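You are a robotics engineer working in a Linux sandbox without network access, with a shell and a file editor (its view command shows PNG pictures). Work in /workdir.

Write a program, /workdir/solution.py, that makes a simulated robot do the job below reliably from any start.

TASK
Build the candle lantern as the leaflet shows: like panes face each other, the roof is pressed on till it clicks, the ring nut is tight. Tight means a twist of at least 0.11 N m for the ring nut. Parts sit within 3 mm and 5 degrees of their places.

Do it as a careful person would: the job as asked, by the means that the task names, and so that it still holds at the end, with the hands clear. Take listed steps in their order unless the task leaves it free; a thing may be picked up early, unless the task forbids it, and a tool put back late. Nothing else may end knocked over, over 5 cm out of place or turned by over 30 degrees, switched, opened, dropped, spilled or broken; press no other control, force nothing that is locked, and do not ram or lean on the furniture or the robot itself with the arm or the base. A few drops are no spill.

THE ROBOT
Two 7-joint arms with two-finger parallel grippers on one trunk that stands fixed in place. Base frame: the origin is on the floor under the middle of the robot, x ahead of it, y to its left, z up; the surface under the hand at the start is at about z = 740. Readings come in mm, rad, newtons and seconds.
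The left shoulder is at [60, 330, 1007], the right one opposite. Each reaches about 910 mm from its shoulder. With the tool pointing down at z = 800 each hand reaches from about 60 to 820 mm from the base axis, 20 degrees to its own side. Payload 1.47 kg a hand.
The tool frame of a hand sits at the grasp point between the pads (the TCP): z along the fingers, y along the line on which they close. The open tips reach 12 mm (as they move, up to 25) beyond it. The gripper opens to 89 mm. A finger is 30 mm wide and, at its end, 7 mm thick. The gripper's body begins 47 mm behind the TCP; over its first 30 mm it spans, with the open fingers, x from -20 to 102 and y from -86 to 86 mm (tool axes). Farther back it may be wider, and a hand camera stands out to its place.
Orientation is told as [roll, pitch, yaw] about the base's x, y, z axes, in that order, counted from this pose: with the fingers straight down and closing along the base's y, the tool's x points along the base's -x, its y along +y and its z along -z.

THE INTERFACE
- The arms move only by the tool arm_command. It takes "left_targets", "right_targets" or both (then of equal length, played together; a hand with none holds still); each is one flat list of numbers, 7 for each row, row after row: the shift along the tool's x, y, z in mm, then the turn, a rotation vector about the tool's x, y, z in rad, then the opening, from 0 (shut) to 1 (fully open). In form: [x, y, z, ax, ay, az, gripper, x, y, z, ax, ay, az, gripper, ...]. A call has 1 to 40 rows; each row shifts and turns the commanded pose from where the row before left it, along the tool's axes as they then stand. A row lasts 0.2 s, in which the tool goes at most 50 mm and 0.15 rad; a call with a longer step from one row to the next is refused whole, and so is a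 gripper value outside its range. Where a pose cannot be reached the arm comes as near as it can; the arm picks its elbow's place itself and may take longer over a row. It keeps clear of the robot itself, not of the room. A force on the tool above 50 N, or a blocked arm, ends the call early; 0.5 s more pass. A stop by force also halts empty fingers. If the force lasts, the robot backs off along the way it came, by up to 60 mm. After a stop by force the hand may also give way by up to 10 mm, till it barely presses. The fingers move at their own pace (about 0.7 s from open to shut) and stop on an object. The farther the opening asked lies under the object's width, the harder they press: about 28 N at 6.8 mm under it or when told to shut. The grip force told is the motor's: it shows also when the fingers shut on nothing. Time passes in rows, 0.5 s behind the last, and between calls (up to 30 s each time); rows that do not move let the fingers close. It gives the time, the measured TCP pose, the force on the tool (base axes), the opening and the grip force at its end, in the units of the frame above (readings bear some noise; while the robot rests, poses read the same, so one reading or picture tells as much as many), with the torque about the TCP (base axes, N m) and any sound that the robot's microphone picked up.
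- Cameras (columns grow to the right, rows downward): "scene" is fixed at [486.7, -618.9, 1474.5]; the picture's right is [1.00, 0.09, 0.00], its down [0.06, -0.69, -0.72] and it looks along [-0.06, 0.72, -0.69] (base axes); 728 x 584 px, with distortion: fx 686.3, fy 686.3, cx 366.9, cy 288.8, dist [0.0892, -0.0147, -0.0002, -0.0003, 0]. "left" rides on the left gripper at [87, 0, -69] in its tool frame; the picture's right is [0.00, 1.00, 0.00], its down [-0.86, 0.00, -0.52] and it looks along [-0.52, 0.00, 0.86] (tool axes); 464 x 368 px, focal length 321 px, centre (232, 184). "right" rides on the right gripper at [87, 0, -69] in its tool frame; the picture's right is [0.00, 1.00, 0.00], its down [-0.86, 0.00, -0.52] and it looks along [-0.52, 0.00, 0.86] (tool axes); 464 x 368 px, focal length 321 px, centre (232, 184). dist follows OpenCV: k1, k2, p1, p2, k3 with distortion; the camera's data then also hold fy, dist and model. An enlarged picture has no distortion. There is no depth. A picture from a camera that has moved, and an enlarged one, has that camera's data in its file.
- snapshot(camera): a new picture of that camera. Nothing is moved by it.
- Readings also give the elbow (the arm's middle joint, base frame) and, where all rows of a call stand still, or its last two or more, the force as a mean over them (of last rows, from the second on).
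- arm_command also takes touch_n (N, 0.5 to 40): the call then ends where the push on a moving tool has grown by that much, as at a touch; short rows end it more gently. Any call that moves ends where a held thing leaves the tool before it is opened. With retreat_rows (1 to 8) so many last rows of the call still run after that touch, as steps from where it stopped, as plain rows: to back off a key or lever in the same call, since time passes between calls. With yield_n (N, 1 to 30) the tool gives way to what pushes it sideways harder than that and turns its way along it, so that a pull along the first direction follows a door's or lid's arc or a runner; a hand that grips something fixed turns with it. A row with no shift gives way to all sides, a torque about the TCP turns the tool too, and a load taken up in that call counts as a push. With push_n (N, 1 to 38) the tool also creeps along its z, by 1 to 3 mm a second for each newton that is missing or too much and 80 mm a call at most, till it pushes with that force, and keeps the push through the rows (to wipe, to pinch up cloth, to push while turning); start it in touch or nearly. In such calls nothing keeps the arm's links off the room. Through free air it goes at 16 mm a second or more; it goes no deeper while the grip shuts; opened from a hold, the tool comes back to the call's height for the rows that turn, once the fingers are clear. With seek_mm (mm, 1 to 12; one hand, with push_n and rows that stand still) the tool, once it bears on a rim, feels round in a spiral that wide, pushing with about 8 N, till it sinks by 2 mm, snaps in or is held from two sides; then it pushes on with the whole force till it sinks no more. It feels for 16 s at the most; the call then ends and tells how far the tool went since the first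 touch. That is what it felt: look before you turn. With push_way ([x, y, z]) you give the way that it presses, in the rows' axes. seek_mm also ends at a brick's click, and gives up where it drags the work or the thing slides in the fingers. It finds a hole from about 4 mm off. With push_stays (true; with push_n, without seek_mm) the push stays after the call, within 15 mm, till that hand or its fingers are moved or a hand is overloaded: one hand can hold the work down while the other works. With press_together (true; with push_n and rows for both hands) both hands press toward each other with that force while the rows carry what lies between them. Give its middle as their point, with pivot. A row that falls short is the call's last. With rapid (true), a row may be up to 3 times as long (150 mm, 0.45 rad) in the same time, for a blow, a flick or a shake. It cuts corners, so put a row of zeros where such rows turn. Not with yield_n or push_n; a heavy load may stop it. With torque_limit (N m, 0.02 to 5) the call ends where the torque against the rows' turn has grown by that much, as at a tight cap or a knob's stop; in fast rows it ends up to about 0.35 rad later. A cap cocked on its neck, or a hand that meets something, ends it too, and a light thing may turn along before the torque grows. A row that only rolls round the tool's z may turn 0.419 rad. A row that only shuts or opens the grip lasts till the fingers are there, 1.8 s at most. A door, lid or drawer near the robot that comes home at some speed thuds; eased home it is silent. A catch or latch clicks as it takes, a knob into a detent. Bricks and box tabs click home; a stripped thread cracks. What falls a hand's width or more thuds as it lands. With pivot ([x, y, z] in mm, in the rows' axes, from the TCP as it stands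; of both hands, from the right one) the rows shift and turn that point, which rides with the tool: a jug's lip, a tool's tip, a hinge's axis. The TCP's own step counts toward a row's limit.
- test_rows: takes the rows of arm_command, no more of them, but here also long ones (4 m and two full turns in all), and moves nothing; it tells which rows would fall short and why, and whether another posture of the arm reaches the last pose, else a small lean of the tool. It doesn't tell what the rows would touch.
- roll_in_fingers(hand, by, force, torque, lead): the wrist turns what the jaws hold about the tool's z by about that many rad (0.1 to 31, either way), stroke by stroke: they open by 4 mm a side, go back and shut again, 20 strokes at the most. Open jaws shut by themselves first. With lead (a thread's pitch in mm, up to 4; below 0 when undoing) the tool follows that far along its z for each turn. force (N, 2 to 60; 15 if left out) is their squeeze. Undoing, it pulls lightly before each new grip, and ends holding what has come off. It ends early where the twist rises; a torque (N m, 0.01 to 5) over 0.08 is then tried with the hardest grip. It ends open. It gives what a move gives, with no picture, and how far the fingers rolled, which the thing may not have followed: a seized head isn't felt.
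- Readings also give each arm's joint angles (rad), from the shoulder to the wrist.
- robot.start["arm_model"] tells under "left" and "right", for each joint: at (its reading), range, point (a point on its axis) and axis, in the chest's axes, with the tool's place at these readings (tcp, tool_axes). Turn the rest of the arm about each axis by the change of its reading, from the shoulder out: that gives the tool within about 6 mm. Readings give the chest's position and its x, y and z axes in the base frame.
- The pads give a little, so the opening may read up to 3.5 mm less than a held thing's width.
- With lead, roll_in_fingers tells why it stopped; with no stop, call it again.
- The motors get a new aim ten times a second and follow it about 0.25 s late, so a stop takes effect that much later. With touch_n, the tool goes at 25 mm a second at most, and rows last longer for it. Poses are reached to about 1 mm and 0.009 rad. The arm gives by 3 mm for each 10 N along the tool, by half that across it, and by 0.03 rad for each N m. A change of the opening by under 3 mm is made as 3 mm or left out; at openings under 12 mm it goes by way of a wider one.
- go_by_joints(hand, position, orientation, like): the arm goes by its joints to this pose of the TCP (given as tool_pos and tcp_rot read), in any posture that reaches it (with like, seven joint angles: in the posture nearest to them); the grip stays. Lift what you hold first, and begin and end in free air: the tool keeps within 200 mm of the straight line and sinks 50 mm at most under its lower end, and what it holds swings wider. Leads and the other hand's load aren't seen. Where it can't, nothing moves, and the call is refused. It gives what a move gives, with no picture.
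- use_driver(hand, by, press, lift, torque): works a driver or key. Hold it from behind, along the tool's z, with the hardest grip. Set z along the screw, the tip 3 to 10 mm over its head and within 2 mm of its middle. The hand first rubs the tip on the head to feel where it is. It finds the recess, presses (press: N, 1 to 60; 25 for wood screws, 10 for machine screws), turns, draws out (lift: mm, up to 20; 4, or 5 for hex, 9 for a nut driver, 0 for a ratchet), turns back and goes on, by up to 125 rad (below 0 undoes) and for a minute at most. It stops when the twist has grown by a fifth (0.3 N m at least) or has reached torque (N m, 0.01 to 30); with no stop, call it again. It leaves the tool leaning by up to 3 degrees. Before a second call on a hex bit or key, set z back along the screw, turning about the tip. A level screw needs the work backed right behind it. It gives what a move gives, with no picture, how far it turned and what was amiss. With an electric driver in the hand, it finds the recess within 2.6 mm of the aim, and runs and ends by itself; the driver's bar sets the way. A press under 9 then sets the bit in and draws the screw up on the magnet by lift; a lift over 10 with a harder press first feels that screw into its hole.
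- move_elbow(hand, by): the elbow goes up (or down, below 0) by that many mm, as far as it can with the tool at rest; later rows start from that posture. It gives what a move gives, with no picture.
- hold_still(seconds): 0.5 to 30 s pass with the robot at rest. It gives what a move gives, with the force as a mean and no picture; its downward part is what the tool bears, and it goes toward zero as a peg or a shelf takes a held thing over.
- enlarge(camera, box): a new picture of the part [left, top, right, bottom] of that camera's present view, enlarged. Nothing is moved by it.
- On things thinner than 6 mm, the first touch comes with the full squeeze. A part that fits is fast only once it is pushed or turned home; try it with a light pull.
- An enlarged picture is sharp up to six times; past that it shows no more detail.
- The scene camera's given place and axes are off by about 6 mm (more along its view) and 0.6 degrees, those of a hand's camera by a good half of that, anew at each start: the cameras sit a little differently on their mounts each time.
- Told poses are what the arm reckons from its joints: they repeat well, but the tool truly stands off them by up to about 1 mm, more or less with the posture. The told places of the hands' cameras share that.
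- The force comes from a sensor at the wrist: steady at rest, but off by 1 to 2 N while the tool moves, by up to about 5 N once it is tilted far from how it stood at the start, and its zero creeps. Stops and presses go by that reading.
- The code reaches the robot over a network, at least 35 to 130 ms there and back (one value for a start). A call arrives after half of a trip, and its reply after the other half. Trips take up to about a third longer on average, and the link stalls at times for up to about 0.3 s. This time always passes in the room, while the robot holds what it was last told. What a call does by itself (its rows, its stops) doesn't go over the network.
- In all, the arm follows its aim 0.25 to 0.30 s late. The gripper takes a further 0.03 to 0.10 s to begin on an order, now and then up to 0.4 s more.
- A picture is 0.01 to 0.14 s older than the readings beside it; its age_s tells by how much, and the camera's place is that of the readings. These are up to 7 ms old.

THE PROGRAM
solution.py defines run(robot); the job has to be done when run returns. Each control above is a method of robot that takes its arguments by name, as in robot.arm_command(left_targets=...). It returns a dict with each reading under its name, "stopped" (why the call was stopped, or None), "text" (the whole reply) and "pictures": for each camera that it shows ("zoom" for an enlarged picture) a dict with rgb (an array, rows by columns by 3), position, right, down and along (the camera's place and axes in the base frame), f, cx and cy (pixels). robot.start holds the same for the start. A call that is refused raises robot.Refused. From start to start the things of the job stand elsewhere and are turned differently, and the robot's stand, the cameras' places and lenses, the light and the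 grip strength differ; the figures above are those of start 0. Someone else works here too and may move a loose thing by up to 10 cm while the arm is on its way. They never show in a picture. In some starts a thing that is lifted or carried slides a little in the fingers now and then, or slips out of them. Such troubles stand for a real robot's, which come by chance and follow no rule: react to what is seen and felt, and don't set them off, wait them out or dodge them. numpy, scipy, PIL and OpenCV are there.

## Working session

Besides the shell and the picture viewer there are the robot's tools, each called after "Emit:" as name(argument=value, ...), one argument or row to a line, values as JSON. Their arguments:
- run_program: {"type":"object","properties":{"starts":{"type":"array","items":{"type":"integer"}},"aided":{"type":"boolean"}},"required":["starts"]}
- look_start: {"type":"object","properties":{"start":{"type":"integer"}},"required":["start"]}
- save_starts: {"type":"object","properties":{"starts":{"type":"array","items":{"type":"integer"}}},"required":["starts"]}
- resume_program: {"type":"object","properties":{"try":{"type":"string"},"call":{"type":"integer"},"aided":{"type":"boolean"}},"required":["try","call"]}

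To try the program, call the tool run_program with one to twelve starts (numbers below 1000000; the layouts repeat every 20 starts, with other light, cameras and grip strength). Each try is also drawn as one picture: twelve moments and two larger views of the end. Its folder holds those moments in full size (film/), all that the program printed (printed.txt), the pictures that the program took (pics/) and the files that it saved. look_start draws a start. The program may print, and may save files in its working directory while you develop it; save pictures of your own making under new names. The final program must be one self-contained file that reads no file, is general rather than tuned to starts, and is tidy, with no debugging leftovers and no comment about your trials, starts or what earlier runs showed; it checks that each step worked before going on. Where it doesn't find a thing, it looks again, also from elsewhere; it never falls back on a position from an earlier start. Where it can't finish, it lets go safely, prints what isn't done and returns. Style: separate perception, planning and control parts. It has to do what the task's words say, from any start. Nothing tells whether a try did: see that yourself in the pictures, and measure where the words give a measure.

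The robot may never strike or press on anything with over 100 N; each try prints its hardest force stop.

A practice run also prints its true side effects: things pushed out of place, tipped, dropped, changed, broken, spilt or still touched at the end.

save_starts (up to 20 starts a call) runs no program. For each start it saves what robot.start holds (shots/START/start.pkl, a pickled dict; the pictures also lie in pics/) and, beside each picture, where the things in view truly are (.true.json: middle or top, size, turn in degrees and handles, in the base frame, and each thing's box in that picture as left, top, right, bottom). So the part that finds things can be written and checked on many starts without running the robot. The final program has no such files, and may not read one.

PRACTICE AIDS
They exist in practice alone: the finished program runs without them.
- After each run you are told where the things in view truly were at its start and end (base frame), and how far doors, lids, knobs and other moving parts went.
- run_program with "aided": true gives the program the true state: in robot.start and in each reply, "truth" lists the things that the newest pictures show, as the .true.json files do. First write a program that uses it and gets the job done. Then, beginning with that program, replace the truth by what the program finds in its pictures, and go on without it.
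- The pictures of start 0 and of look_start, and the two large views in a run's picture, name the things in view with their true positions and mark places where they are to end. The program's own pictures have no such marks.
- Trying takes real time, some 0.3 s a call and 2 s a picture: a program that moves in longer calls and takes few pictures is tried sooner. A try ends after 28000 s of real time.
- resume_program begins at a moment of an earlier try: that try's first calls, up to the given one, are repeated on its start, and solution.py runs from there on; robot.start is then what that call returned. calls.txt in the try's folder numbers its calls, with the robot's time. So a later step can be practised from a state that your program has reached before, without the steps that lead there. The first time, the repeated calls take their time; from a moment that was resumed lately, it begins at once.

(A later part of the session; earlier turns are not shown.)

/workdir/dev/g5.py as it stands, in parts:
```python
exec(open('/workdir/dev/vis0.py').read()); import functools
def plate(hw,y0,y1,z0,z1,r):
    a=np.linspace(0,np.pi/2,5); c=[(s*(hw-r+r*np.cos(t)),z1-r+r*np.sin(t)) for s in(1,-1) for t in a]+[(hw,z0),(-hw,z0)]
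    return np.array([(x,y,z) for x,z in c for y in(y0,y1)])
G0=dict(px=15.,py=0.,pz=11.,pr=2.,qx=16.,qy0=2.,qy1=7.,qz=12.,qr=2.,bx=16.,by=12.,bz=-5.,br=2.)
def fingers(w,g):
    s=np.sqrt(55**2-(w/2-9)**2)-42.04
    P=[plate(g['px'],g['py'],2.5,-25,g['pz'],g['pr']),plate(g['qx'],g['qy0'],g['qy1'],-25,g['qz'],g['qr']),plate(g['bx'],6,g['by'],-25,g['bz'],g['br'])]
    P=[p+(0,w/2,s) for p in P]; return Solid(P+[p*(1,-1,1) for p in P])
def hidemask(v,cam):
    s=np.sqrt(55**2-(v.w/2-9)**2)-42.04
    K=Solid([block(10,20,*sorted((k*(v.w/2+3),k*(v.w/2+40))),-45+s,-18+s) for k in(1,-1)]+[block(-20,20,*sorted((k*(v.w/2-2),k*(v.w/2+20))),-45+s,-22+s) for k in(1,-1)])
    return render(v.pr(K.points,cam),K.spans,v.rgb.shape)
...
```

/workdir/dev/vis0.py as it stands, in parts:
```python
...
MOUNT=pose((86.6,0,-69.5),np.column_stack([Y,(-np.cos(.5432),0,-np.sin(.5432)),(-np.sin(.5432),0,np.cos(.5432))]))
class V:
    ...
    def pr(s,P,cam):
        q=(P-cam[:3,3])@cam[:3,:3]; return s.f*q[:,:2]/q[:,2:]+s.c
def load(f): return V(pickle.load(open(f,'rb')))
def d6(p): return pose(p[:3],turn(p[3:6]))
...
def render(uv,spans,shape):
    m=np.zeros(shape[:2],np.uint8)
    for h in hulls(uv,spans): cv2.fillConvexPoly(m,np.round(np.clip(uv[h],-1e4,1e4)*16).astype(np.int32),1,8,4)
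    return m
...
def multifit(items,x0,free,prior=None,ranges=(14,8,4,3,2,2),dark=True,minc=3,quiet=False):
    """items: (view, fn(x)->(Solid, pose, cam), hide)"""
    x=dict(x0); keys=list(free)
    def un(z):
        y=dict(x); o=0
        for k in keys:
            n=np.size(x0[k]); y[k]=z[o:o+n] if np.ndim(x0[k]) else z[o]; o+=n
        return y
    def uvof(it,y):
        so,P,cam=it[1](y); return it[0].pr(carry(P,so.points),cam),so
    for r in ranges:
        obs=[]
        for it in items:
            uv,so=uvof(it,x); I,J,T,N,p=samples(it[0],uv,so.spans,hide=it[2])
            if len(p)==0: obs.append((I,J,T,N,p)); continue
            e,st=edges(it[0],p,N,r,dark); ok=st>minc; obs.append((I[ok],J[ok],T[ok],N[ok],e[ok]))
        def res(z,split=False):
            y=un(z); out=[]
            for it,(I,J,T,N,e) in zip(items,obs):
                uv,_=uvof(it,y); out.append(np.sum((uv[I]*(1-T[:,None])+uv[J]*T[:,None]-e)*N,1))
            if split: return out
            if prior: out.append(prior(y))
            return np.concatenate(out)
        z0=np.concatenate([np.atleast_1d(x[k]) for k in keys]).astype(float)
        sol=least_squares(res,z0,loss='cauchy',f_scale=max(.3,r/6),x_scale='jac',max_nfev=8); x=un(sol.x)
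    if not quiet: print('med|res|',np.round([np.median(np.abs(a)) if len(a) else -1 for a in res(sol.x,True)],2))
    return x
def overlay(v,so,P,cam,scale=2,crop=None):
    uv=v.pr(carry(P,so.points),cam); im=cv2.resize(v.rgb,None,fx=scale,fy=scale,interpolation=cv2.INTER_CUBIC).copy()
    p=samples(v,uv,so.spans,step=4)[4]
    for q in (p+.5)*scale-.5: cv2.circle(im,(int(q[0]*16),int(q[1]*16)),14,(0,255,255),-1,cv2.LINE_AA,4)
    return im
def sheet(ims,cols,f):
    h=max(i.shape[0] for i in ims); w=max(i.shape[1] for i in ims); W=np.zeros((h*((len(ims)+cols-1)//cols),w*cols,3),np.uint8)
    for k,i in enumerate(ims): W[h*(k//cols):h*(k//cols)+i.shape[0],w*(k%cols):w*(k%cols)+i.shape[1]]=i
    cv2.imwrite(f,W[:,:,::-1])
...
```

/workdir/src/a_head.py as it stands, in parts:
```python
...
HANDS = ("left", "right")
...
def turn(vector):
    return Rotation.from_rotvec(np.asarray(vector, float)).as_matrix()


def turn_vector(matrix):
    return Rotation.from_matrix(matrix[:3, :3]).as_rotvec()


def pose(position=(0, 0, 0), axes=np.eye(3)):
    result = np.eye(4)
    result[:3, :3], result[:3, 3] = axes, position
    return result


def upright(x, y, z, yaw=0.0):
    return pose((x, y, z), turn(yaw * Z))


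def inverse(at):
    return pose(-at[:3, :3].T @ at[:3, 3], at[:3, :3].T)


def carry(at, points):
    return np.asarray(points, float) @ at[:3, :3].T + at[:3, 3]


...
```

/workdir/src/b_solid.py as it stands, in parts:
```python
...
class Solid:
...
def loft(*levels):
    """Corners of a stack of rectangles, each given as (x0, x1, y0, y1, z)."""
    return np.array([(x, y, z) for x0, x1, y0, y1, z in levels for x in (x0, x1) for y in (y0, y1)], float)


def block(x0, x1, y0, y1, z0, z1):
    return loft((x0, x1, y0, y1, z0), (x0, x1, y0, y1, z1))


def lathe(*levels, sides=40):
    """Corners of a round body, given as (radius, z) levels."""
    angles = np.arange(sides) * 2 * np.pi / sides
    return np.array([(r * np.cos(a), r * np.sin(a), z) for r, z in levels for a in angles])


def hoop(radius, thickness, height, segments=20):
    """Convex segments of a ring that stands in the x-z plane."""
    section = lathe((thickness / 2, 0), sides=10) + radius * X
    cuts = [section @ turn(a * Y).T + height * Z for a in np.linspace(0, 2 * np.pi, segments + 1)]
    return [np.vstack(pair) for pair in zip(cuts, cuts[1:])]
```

View /workdir/view/a.png

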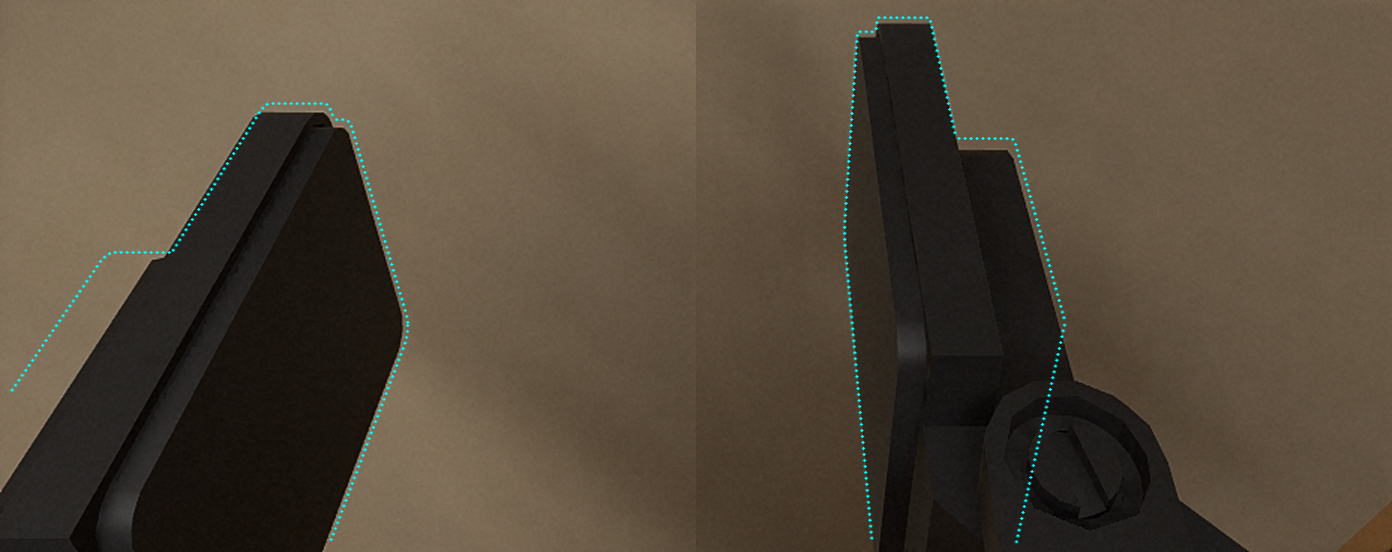

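```bash
cd /workdir && python3 - <<'EOF'
s=open('dev/vis0.py').read()
s=s.replace("sol=least_squares(res,z0,loss='cauchy',f_scale=max(.3,r/6),x_scale='jac',max_nfev=8); x=un(sol.x)",
"""z=z0.copy(); npix=sum(len(o[0]) for o in obs)
        for _ in range(3):
            r0=res(z); Jm=np.column_stack([(res(z+1e-4*e)-r0)/1e-4 for e in np.eye(len(z))])
            for _ in range(1):
                d=np.zeros(len(z))
                for _ in range(5):
                    w=1/(1+((r0+Jm@d)/max(.3,r/4))**2); w[npix:]=1
                    d=-np.linalg.solve(Jm.T@(Jm*w[:,None])+.05*np.eye(len(z)),Jm.T@(w*r0))
            z+=d
        x=un(z)""").replace("res(sol.x,True)","res(z,True)")
open('dev/vis0.py','w').write(s)
s=open('dev/g5.py').read()
s=s.replace("plate(g['bx'],6,g['by'],-25,g['bz'],g['br'])]","np.vstack([plate(g['qx'],6,g['qy1'],-25,g['bz'],g['br']),plate(g['bx'],6,g['by'],-25,g['bz2'],g['br'])])]")
s=s.replace("bx=16.,by=12.,bz=-5.,","bx=10.,by=12.,bz=-6.,bz2=-6.,").replace("qz=12.","qz=11.3").replace("pz=11.","pz=10.3").replace("k*(v.w/2+40))),-45+s,-18+s","k*(v.w/2+40))),-45+s,-15+s")
open('dev/g5.py','w').write(s)
EOF
python3 dev/g5.py | sed 's/np.float64//g'
```

```text
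med|res| [0.83 0.97 0.15 0.44 0.69 0.48 0.36 0.66 0.48 0.3  0.97 0.24 0.41 0.6  0.41 0.57]
{'px': (13.887), 'py': (0.013), 'pz': (10.051), 'pr': (0.039), 'qx': (16.501), 'qy0': (1.918), 'qy1': (7.03), 'qz': (11.099), 'qr': (3.21), 'bx': (13.785), 'by': (2.886), 'bz': (-31.58), 'bz2': (-21.94), 'br': (-28.009), 'left': array([-0.077, -0.891,  2.144, -0.004, -0.003, -0.003]), 'right': array([ 0.107, -1.843, -3.51 , -0.007,  0.01 ,  0.   ])}
med|res| [0.4  0.51 0.19 0.15 0.8  0.69 0.34 0.48]
left [-0.089 -1.282  2.124] [-8.3   -2.27  -1.175] was [-0.077 -0.891  2.144] [-4.399 -2.962 -2.696]
med|res| [0.16 0.17 0.28 0.22 0.33 0.42 0.2  0.3 ]
right [ 0.697 -2.366 -3.087] [-10.985   7.279   3.32 ] was [ 0.107 -1.843 -3.51 ] [-6.606 10.486  0.344]
med|res| [0.39 0.44 0.29 0.27 0.98 0.91 0.19 0.19 0.14 0.14 0.28 0.25 0.22 0.32 0.09 0.1 ]
{'px': (14.6086), 'py': (-0.0352), 'pz': (9.7877), 'pr': (2.7683), 'qx': (15.928), 'qy0': (1.9524), 'qy1': (6.8629), 'qz': (11.0989), 'qr': (4.0369), 'bx': (14.726), 'by': (3.0517), 'bz': (-31.2321), 'bz2': (-24.1656), 'br': (-27.6455), 'left': array([-0.019, -0.317,  2.318, -0.007, -0.003, -0.001]), 'right': array([ 0.511, -1.155, -2.895, -0.008,  0.009,  0.003])}
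```

View /workdir/view/a.png

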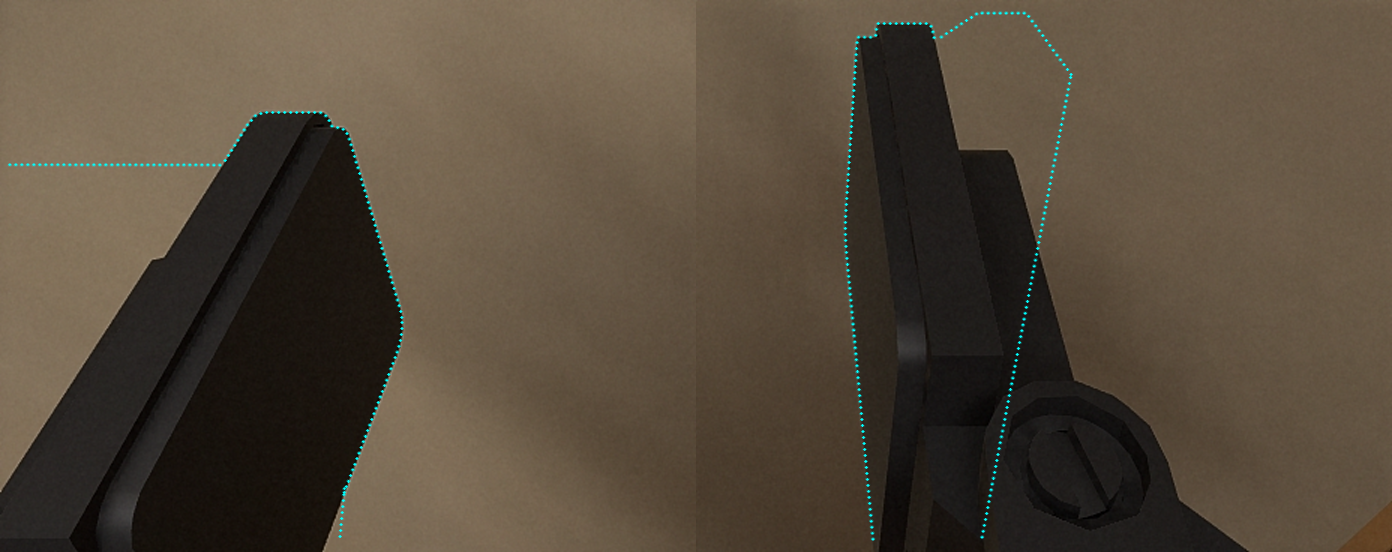

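```bash
cd /workdir && cat > dev/g5.py <<'EOF'
exec(open('/workdir/dev/vis0.py').read()); import functools
def plate(hw,y0,y1,z0,z1,r):
    a=np.linspace(0,np.pi/2,5); c=[(s*(hw-r+r*np.cos(t)),z1-r+r*np.sin(t)) for s in(1,-1) for t in a]+[(hw,z0),(-hw,z0)]
    return np.array([(x,y,z) for x,z in c for y in(y0,y1)])
G0=dict(px=14.6,py=0.,pz=9.8,pr=2.7,qx=16.,qy0=2.,qy1=6.9,qz=11.1,qr=4.,dy=0.,c=9.,tap=0.)
def fingers(w,g):
    s=np.sqrt(55**2-(w/2-g['c'])**2)-np.sqrt(55**2-(44.45-g['c'])**2)
    P=[plate(g['px'],g['py'],2.5,-25,g['pz'],g['pr']),plate(g['qx'],g['qy0'],g['qy1'],-25,g['qz'],g['qr'])]
    P[1][1::2,1]+=g['tap']*(g['qz']-P[1][1::2,2])/20
    P=[p+(0,w/2,s) for p in P]; return Solid([p+(0,g['dy'],0) for p in P+[p*(1,-1,1) for p in P]])
def hidemask(v,cam):
    s=np.sqrt(55**2-(v.w/2-9)**2)-42.04
    K=Solid([block(10,17,*sorted((k*(v.w/2+5),k*(v.w/2+40))),-45+s,-4+s) for k in(1,-1)]+[block(-20,20,*sorted((k*(v.w/2-2),k*(v.w/2+20))),-45+s,-24+s) for k in(1,-1)])
    return render(v.pr(K.points,cam),K.spans,v.rgb.shape)
if __name__=='__main__':
    C=pickle.load(open('dev/x14c.pkl','rb')); items=[]; x=dict(G0,left=C['left']['C'],right=C['right']['C'])
    for h in HANDS:
        for g in (1,.75,.5,.25):
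            for ab in 'ab':
                v=load(f'runs/004_start14/{h}_G{g}{ab}.pkl')
                items.append((v,lambda x,v=v:(fingers(v.w,x),np.eye(4),MOUNT@d6(x[v.hand])),hidemask(v,MOUNT@d6(x[h]))))
    K=[k for k in G0 if k not in('dy',)]
    x0=dict(x)
    y=multifit(items,x,K+['left','right'],prior=lambda y:np.concatenate([(y[h]-x0[h])/[.2,.2,.2,.001,.001,.001]*.3 for h in HANDS]),ranges=(5,3,2,2,2)); print({k:np.round(v,4) for k,v in y.items()})
    for h in HANDS:
        z=multifit([i for i in items if i[0].hand==h],y,[h],ranges=(3,2,2)); print(h,z[h][:3],z[h][3:]*1e3,'was',x[h][:3],x[h][3:]*1e3)
        D=MOUNT@d6(z[h])@inverse(MOUNT@d6(x[h])); print('  diff at tcp+20',carry(D,[0,0,20])-[0,0,20],'at 120',carry(D,[0,0,120])-[0,0,120],turn_vector(D)*1e3)
        for a in range(0,8,2):
            z1=multifit([i for i in items if i[0].hand==h][a:a+2],y,[h],ranges=(3,2,2),quiet=True)
            D=MOUNT@d6(z1[h])@inverse(MOUNT@d6(x[h])); print('    one opening',carry(D,[0,0,20])-[0,0,20],turn_vector(D)*1e3)
    pickle.dump(y,open('dev/x14f.pkl','wb'))
    sheet([overlay(it[0],*it[1](y),scale=1.5) for it in (items[4],items[5])],2,'view/a.png')
EOF
python3 dev/g5.py | sed 's/np.float64//g'
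```

```text
med|res| [0.43 0.47 0.2  0.17 0.94 0.88 0.18 0.18 0.13 0.14 0.21 0.23 0.31 0.35 0.1  0.1 ]
{'px': (14.5926), 'py': (-0.0439), 'pz': (9.6899), 'pr': (2.7189), 'qx': (15.9289), 'qy0': (1.9076), 'qy1': (6.8309), 'qz': (10.8637), 'qr': (3.8136), 'dy': (0.0), 'c': (9.086), 'tap': (0.0168), 'left': array([-0.007, -0.44 ,  2.356, -0.009, -0.003, -0.001]), 'right': array([ 0.589, -1.066, -2.982, -0.007,  0.008,  0.003])}
med|res| [0.41 0.45 0.21 0.18 0.92 0.86 0.15 0.18]
left [-0.008 -0.657  2.438] [-11.032  -2.855  -1.004] was [-0.077 -0.891  2.144] [-4.399 -2.962 -2.696]
  diff at tcp+20 [-0.929  0.035 -0.444] at 120 [-1.593  0.131 -0.446] [-0.971 -6.635  1.378]
    one opening [-0.711  0.035 -0.559] [-1.064 -0.776  1.288]
    one opening [-0.93   0.032 -0.322] [-1.256 -1.761  0.895]
    one opening [-1.272  0.037  0.178] [-0.738  3.901  1.255]
    one opening [-0.866  0.038 -0.621] [ -0.379 -14.257   1.48 ]
med|res| [0.1  0.1  0.21 0.22 0.27 0.33 0.11 0.09]
right [ 0.654 -1.013 -2.997] [-7.009  7.589  3.142] was [ 0.107 -1.843 -3.51 ] [-6.606 10.486  0.344]
  diff at tcp+20 [-1.01   0.102 -0.025] at 120 [-1.049  0.    -0.025] [ 1.02  -0.387  3.898]
    one opening [-0.952  0.113 -0.007] [2.572 1.334 5.332]
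    one opening [-1.019  0.104  0.087] [0.416 3.567 3.568]
    one opening [-0.859  0.109 -0.27 ] [ 0.222 -0.849  3.452]
    one opening [-0.956  0.104 -0.154] [0.178 0.948 3.247]
```

```bash
cd /workdir && cat > dev/g6.py <<'EOF'
exec(open('/workdir/dev/g5.py').read().split("if __name__")[0])
C=pickle.load(open('dev/x14c.pkl','rb')); items=[]; x=dict(G0,left=C['left']['C'],right=C['right']['C']); W=[]
for h in HANDS:
    for g in (1,.75,.5,.25):
        W.append(f'{h}{g}'); x[W[-1]]=0.
        for ab in 'ab':
            v=load(f'runs/004_start14/{h}_G{g}{ab}.pkl')
            items.append((v,lambda x,v=v,k=W[-1]:(fingers(v.w+x[k],x),np.eye(4),MOUNT@d6(x[v.hand])),hidemask(v,MOUNT@d6(x[h]))))
K=[k for k in G0 if k not in('dy','tap','c')]
x0=dict(x)
for wt in (10,.3,.03):
  y=multifit(items,x,K+W+['left','right'],prior=lambda y:np.concatenate([(y[h]-x0[h])/[.2,.2,.2,.001,.001,.001]*wt for h in HANDS]+[[y[k]/.3*.3 for k in W]]),ranges=(5,3,2,2,2)); print({k:np.round(v,3) for k,v in y.items()})
  for h in HANDS:
    D=MOUNT@d6(y[h])@inverse(MOUNT@d6(x[h])); print('  diff at tcp+20',carry(D,[0,0,20])-[0,0,20],turn_vector(D)*1e3)
print([i[0].w for i in items[::2]])
EOF
python3 dev/g6.py | sed 's/np.float64//g'
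```

```text
med|res| [0.23 0.27 0.19 0.17 0.14 0.11 0.14 0.14 0.3  0.31 0.31 0.15 0.19 0.13 0.17 0.16]
{'px': (14.79), 'py': (0.249), 'pz': (10.872), 'pr': (2.829), 'qx': (16.016), 'qy0': (2.282), 'qy1': (7.253), 'qz': (12.229), 'qr': (3.939), 'dy': (0.0), 'c': (9.0), 'tap': (0.0), 'left': array([-0.065, -0.873,  2.145, -0.004, -0.003, -0.003]), 'right': array([ 0.158, -1.861, -3.511, -0.007,  0.011,  0.   ]), 'left1': (0.108), 'left0.75': (0.115), 'left0.5': (0.12), 'left0.25': (-0.434), 'right1': (0.469), 'right0.75': (0.317), 'right0.5': (-0.137), 'right0.25': (-0.325)}
  diff at tcp+20 [-0.02   0.016 -0.013] [-0.135 -0.049  0.095]
  diff at tcp+20 [0.02  0.069 0.013] [-0.187  0.051 -0.013]
med|res| [0.1  0.09 0.06 0.07 0.07 0.08 0.1  0.09 0.17 0.12 0.07 0.06 0.07 0.06 0.1  0.07]
{'px': (14.764), 'py': (0.125), 'pz': (10.751), 'pr': (2.887), 'qx': (16.037), 'qy0': (2.122), 'qy1': (7.077), 'qz': (12.003), 'qr': (3.945), 'dy': (0.0), 'c': (9.0), 'tap': (0.0), 'left': array([-0.019, -0.713,  2.398, -0.005, -0.003, -0.001]), 'right': array([ 0.59 , -1.621, -3.522, -0.005,  0.008,  0.003]), 'left1': (0.078), 'left0.75': (0.152), 'left0.5': (0.232), 'left0.25': (-0.246), 'right1': (0.567), 'right0.75': (0.46), 'right0.5': (0.058), 'right0.25': (-0.102)}
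  diff at tcp+20 [-0.296  0.035  0.114] [-0.971 -0.135  1.254]
  diff at tcp+20 [-0.069  0.109 -0.013] [0.643 1.246 3.492]
med|res| [0.09 0.08 0.07 0.05 0.07 0.08 0.1  0.07 0.13 0.09 0.06 0.05 0.09 0.08 0.09 0.07]
{'px': (14.665), 'py': (-0.082), 'pz': (10.238), 'pr': (2.831), 'qx': (15.943), 'qy0': (1.892), 'qy1': (6.832), 'qz': (11.438), 'qr': (3.845), 'dy': (0.0), 'c': (9.0), 'tap': (0.0), 'left': array([-0.011, -0.234,  2.67 , -0.004, -0.003, -0.001]), 'right': array([ 0.64 , -1.049, -3.229, -0.004,  0.008,  0.003]), 'left1': (-0.059), 'left0.75': (0.149), 'left0.5': (0.367), 'left0.25': (0.034), 'right1': (0.421), 'right0.75': (0.446), 'right0.5': (0.195), 'right0.25': (0.174)}
  diff at tcp+20 [-0.81   0.036  0.135] [-0.967  0.284  1.325]
  diff at tcp+20 [-0.603  0.107  0.047] [0.952 2.406 3.77 ]
[88.8, 66.8, 44.7, 22.1, 88.8, 66.8, 44.1, 22.1]
```

```bash
cd /workdir && cat > dev/g7.py <<'EOF'
exec(open('/workdir/dev/vis0.py').read())
C=pickle.load(open('dev/x14c.pkl','rb'))
def roof(g): return Solid([loft((-g['B'],g['B'],-g['B'],g['B'],0),(-g['B'],g['B'],-g['B'],g['B'],g['t']),(-g['b'],g['b'],-g['b'],g['b'],g['h'])),lathe((g['r'],g['h']),(g['r'],g['H']))])
def nut(g): return Solid([lathe((g['r'],0),(g['r'],g['h']),(g['r2'],g['h2']))]+hoop(g['R'],g['d'],g['c'],24))
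ims=[]
def do(name,fn,g,P,free,dark,posef=None,rg=(10,6,4,3,2,2)):
    items=[]
    for k in range(3):
        v=load(f'runs/004_start14/{name}{k}.pkl'); 
        items.append((v,lambda x,v=v:(fn(x),posef(x['P']) if posef else upright(x['P'][0],x['P'][1],740,x['P'][2]),v.nom@d6(C[v.hand]['C'])),None))
    x=dict(g,P=np.array(P,float))
    x=multifit(items,x,['P'],ranges=(20,12,8),dark=dark,quiet=True)
    x=multifit(items,x,['P']+free,ranges=rg,dark=dark,prior=lambda y:np.array([(y[k]-g[k])*.2 for k in free])); print(name,{k:np.round(v,2) for k,v in x.items()})
    ims.extend(overlay(it[0],*it[1](x),scale=1) for it in items[:2]); return x,items
xr,ir=do('roof',roof,dict(B=55.5,t=10.,b=25.,h=36.,r=22.,H=56.),(400,-184,np.radians(131)),['B','t'],True)
xn,inn=do('nut',nut,dict(r=11.,h=12.,r2=7.,h2=15.,R=14.,d=6.,c=27.),(542,-88,748,np.radians(81),np.radians(105)),['r','h','r2','h2','R','d','c'],False,
   lambda p:pose(p[:3],turn(p[3]*Z)@turn(p[4]*X))@pose((0,0,-22)))
print(carry(inn[0][1](xn)[1],inn[0][1](xn)[0].points)[:,2].min(), inn[0][1](xn)[1], np.degrees(xn['P'][3:]))
xc,ic=do('cowl',lambda g:Solid([lathe((g['r'],0),(g['r'],g['h']),(g['r2'],12),sides=64)]),dict(r=28.,h=8.,r2=5.),(343,-5,0),['r','h'],False)
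do('cup',lambda g:Solid([lathe((g['r0'],0),(g['r'],1),(g['r'],g['h']),sides=64)]),dict(r=20.,r0=19.,h=28.),(364,188,0),['r','h','r0'],False)
do('candle',lambda g:Solid([lathe((g['r0'],0),(g['r'],1.5),(g['r'],g['h']),(g['r']-2,g['h']+1.5),sides=64)]),dict(r=17.,r0=16.,h=45.),(600,131,0),['r','h','r0'],False)
sheet(ims,4,'view/a.png')
def tri(obs):
    A=np.zeros((3,3));b=np.zeros(3)
    for v,uv in obs:
        cam=v.nom@d6(C[v.hand]['C']); d=cam[:3,:3]@np.r_[(np.array(uv)-v.c)/v.f,1]; d/=np.linalg.norm(d); M=np.eye(3)-np.outer(d,d); A+=M;b+=M@cam[:3,3]
    return np.linalg.solve(A,b)
pickle.dump((xr,xn,xc),open('dev/x14g.pkl','wb'))
EOF
python3 dev/g7.py | sed 's/np.float64//g'
```

```text
med|res| [0.12 0.36 0.24]
roof {'B': (55.71), 't': (10.35), 'b': (25.0), 'h': (36.0), 'r': (22.0), 'H': (56.0), 'P': array([ 400.23, -183.75,    2.28])}
med|res| [0.84 0.62 0.94]
nut {'r': (11.04), 'h': (9.71), 'r2': (3.92), 'h2': (15.92), 'R': (13.22), 'd': (6.12), 'c': (27.28), 'P': array([542.19, -87.41, 747.58,   1.4 ,   1.87])}
739.0664130666609 [[  0.167   0.29    0.942 521.464]
 [  0.986  -0.049  -0.16  -83.905]
 [  0.      0.956  -0.294 754.055]
 [  0.      0.      0.      1.   ]] [ 80.392 107.125]
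med|res| [0.29 0.58 0.33]
cowl {'r': (28.07), 'h': (9.29), 'r2': (5.0), 'P': array([343.21,  -5.04,   0.  ])}
med|res| [0.22 1.04 0.3 ]
cup {'r': (20.14), 'r0': (19.0), 'h': (27.75), 'P': array([364.24, 188.16,  -0.2 ])}
med|res| [0.57 0.14 0.22]
candle {'r': (17.04), 'r0': (16.0), 'h': (52.42), 'P': array([600.48, 131.23,  -0.15])}
```

View /workdir/view/a.png

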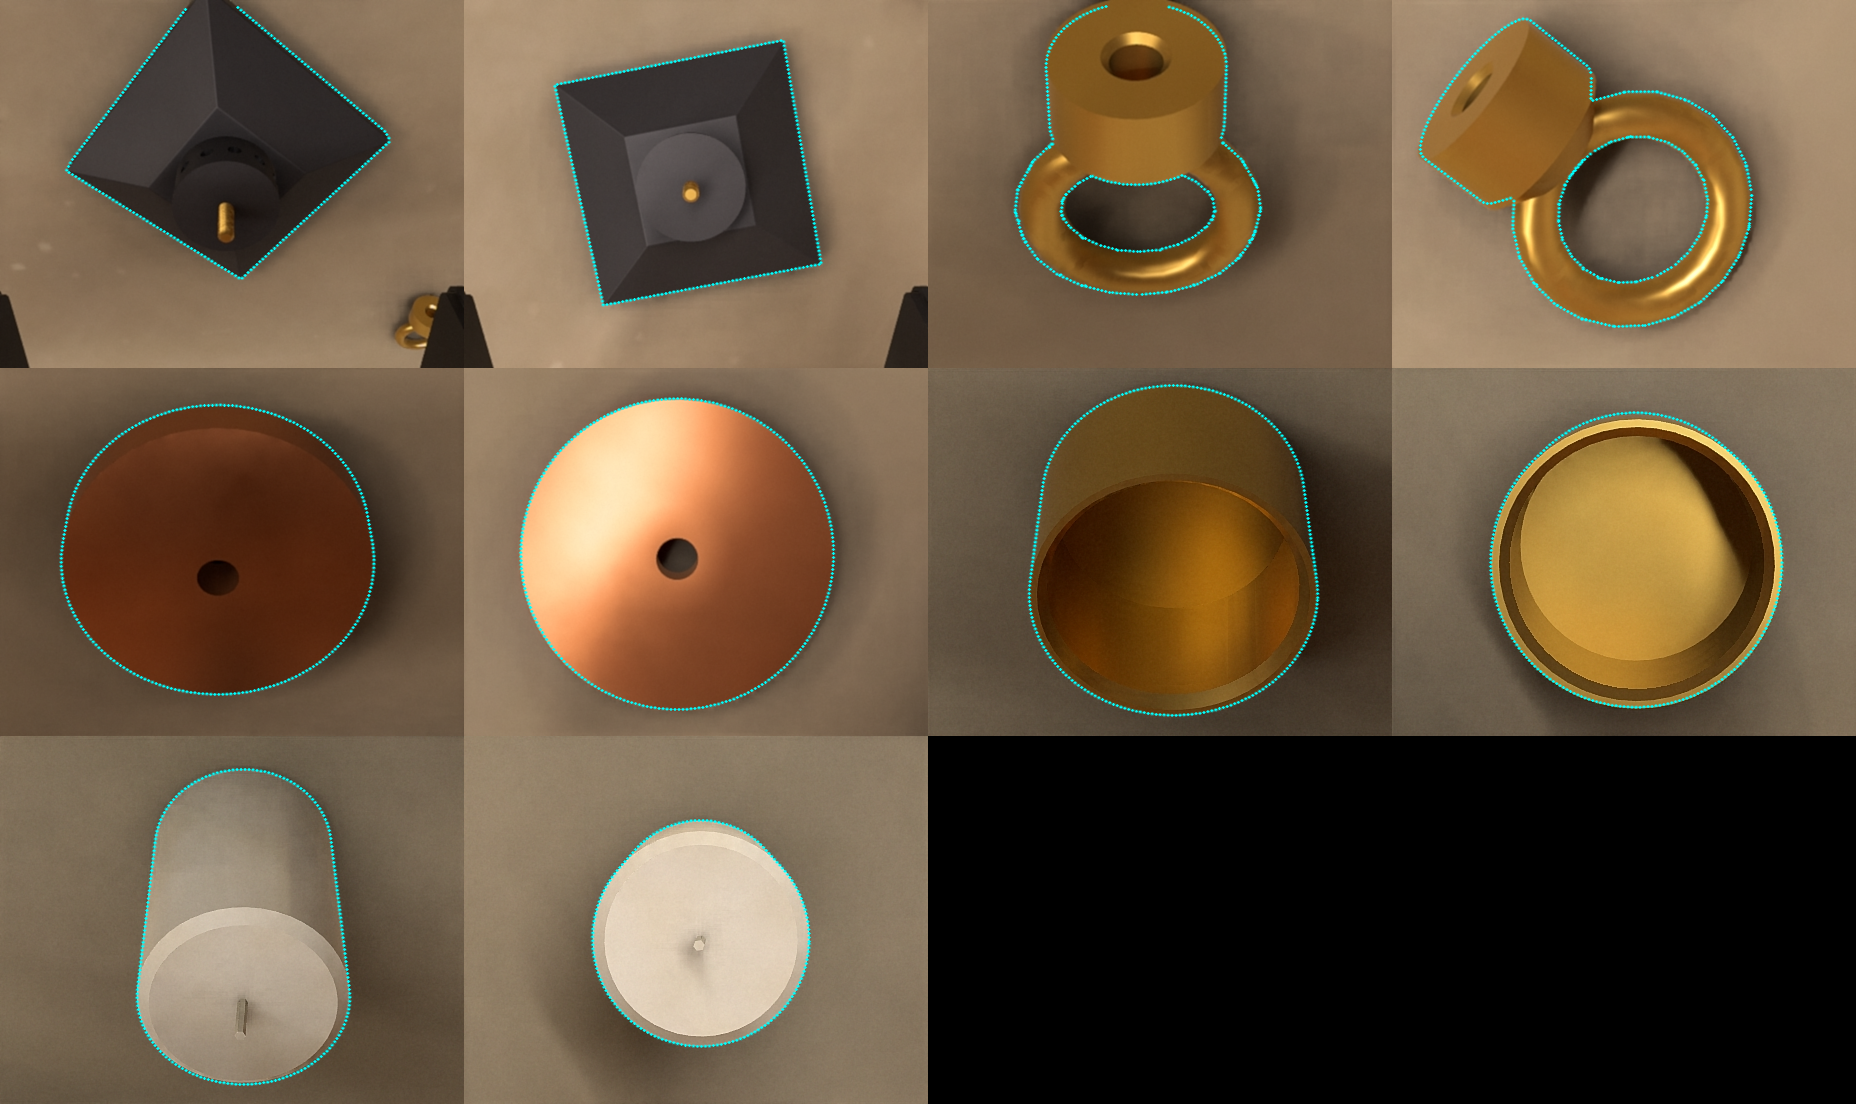

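```bash
cd /workdir && cat > dev/g8.py <<'EOF'
exec(open('/workdir/dev/g7.py').read().split("xr,ir=do")[0])
xr,xn,xc=pickle.load(open('dev/x14g.pkl','rb'))
def cam(v): return v.nom@d6(C[v.hand]['C'])
def part(files,fn,g,P,rg=(8,5,3,2,2),show=0,minc=1.5):
    items=[(v,lambda x,v=v:(fn(x),P,cam(v)),None) for v in [load(f'runs/004_start14/{f}.pkl') for f in files]]
    x=multifit(items,g,list(g),ranges=rg,dark=False,minc=minc,prior=lambda y:np.array([(y[k]-g[k])*.05 for k in g])); print(files[0],{k:np.round(v,2) for k,v in x.items()})
    ims.append((255*(overlay(items[show][0],*items[show][1](x),scale=1)/255)**.6).astype(np.uint8))
RP=upright(*xr['P'][:2],740,xr['P'][2]); R3=['roof0','roof1','roof2']
part(R3,lambda g:Solid([lathe((g['r'],g['z']))]),dict(r=20.,z=56.),RP,show=2)
part(R3,lambda g:Solid([lathe((g['r'],g['z0']),(g['r'],g['z']-.7),(g['r']-.7,g['z']))]),dict(r=3.,z0=56.,z=76.),RP,rg=(5,3,2,2))
part(R3,lambda g:Solid([loft((-g['b'],g['b'],-g['b'],g['b'],g['z']))]),dict(b=22.,z=38.),RP,show=2)
CP=upright(*xc['P'][:2],740)
part(['cowl0','cowl1','cowl2'],lambda g:Solid([lathe((g['r'],g['z']))]),dict(r=3.6,z=12.),CP)
part(['cowl0','cowl1','cowl2'],lambda g:Solid([lathe((g['r'],g['z']))]),dict(r=28.,z=9.),CP,rg=(4,3,2))
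part(['cup0','cup1','cup2'],lambda g:Solid([lathe((g['r'],g['z']))]),dict(r=17.5,z=26.5),upright(364.24,188.16,740),rg=(3,2,2))
F=d6(C['left']['F'])
part([f'left_F{k}z' for k in range(10)],lambda g:Solid([lathe((g['r'],g['z']))]),dict(r=20.5,z=11.),F,rg=(3,2,2))
def nut2(g): return Solid([lathe((g['r'],0),(g['r'],g['h']),(g['r2'],g['h2']))]+hoop(g['R'],g['d'],g['c'],24))
x,it=do('nut',nut2,dict(r=11.,h=11.,r2=7.,h2=14.,R=13.2,d=6.,c=28.),(541.6,-87.4,748,np.radians(80.4),np.radians(105)),['r','h','r2','h2','R','d','c'],False,
   lambda p:pose(p[:3],turn(p[3]*Z)@turn(np.radians(105)*X))@pose((0,0,-22)),rg=(5,3,2,2))
print(carry(it[0][1](x)[1],it[0][1](x)[0].points)[:,2].min()); ims.pop()
sheet(ims,4,'view/a.png')
def onplane(v,uv,z):
    c=cam(v); d=c[:3,:3]@np.r_[(np.array(uv)-v.c)/v.f,1]; return c[:3,3]+d*(z-c[2,3])/d[2]
def tri(obs):
    A=np.zeros((3,3));b=np.zeros(3)
    for v,uv in obs:
        c=cam(v); d=c[:3,:3]@np.r_[(np.array(uv)-v.c)/v.f,1]; d/=np.linalg.norm(d); M=np.eye(3)-np.outer(d,d); A+=M;b+=M@c[:3,3]
    return np.linalg.solve(A,b)
p0,p1,p2=[load(f'runs/004_start14/pane{k}.pkl') for k in range(3)]
s=lambda u,k:((u[0]-394*k)/.85,(u[1]-936)/.85)
print('rack top corner',tri([(p0,s((78,954),0)),(p2,s((1128,980),2))]),tri([(p0,s((69,1122),0)),(p1,s((452,1024),1))]),'foot',onplane(p0,s((86,942),0),740))
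EOF
python3 dev/g8.py | sed 's/np.float64//g'
```

```text
med|res| [0.29 0.32 0.3 ]
roof0 {'r': (22.25), 'z': (55.9)}
med|res| [0.33 0.57 0.33]
roof0 {'r': (2.9), 'z0': (56.52), 'z': (75.49)}
med|res| [0.39 0.26 0.99]
roof0 {'b': (25.05), 'z': (34.38)}
med|res| [0.16 0.98 0.45]
cowl0 {'r': (3.71), 'z': (12.24)}
med|res| [0.24 0.66 0.48]
cowl0 {'r': (28.18), 'z': (9.17)}
med|res| [0.33 0.99 0.18]
cup0 {'r': (17.78), 'z': (25.78)}
med|res| [0.33 0.69 0.4  0.33 0.5  0.47 0.7  0.37 0.3  0.45]
left_F0z {'r': (21.22), 'z': (9.86)}
med|res| [1.47 0.4  0.89]
nut {'r': (11.02), 'h': (10.72), 'r2': (6.7), 'h2': (13.57), 'R': (13.04), 'd': (6.13), 'c': (27.48), 'P': array([541.86, -87.47, 747.89,   1.41,   1.83])}
740.038627618767
rack top corner [421.708 160.503 762.642] [526.613 161.112 764.8  ] foot [421.464 160.139 740.   ]
```

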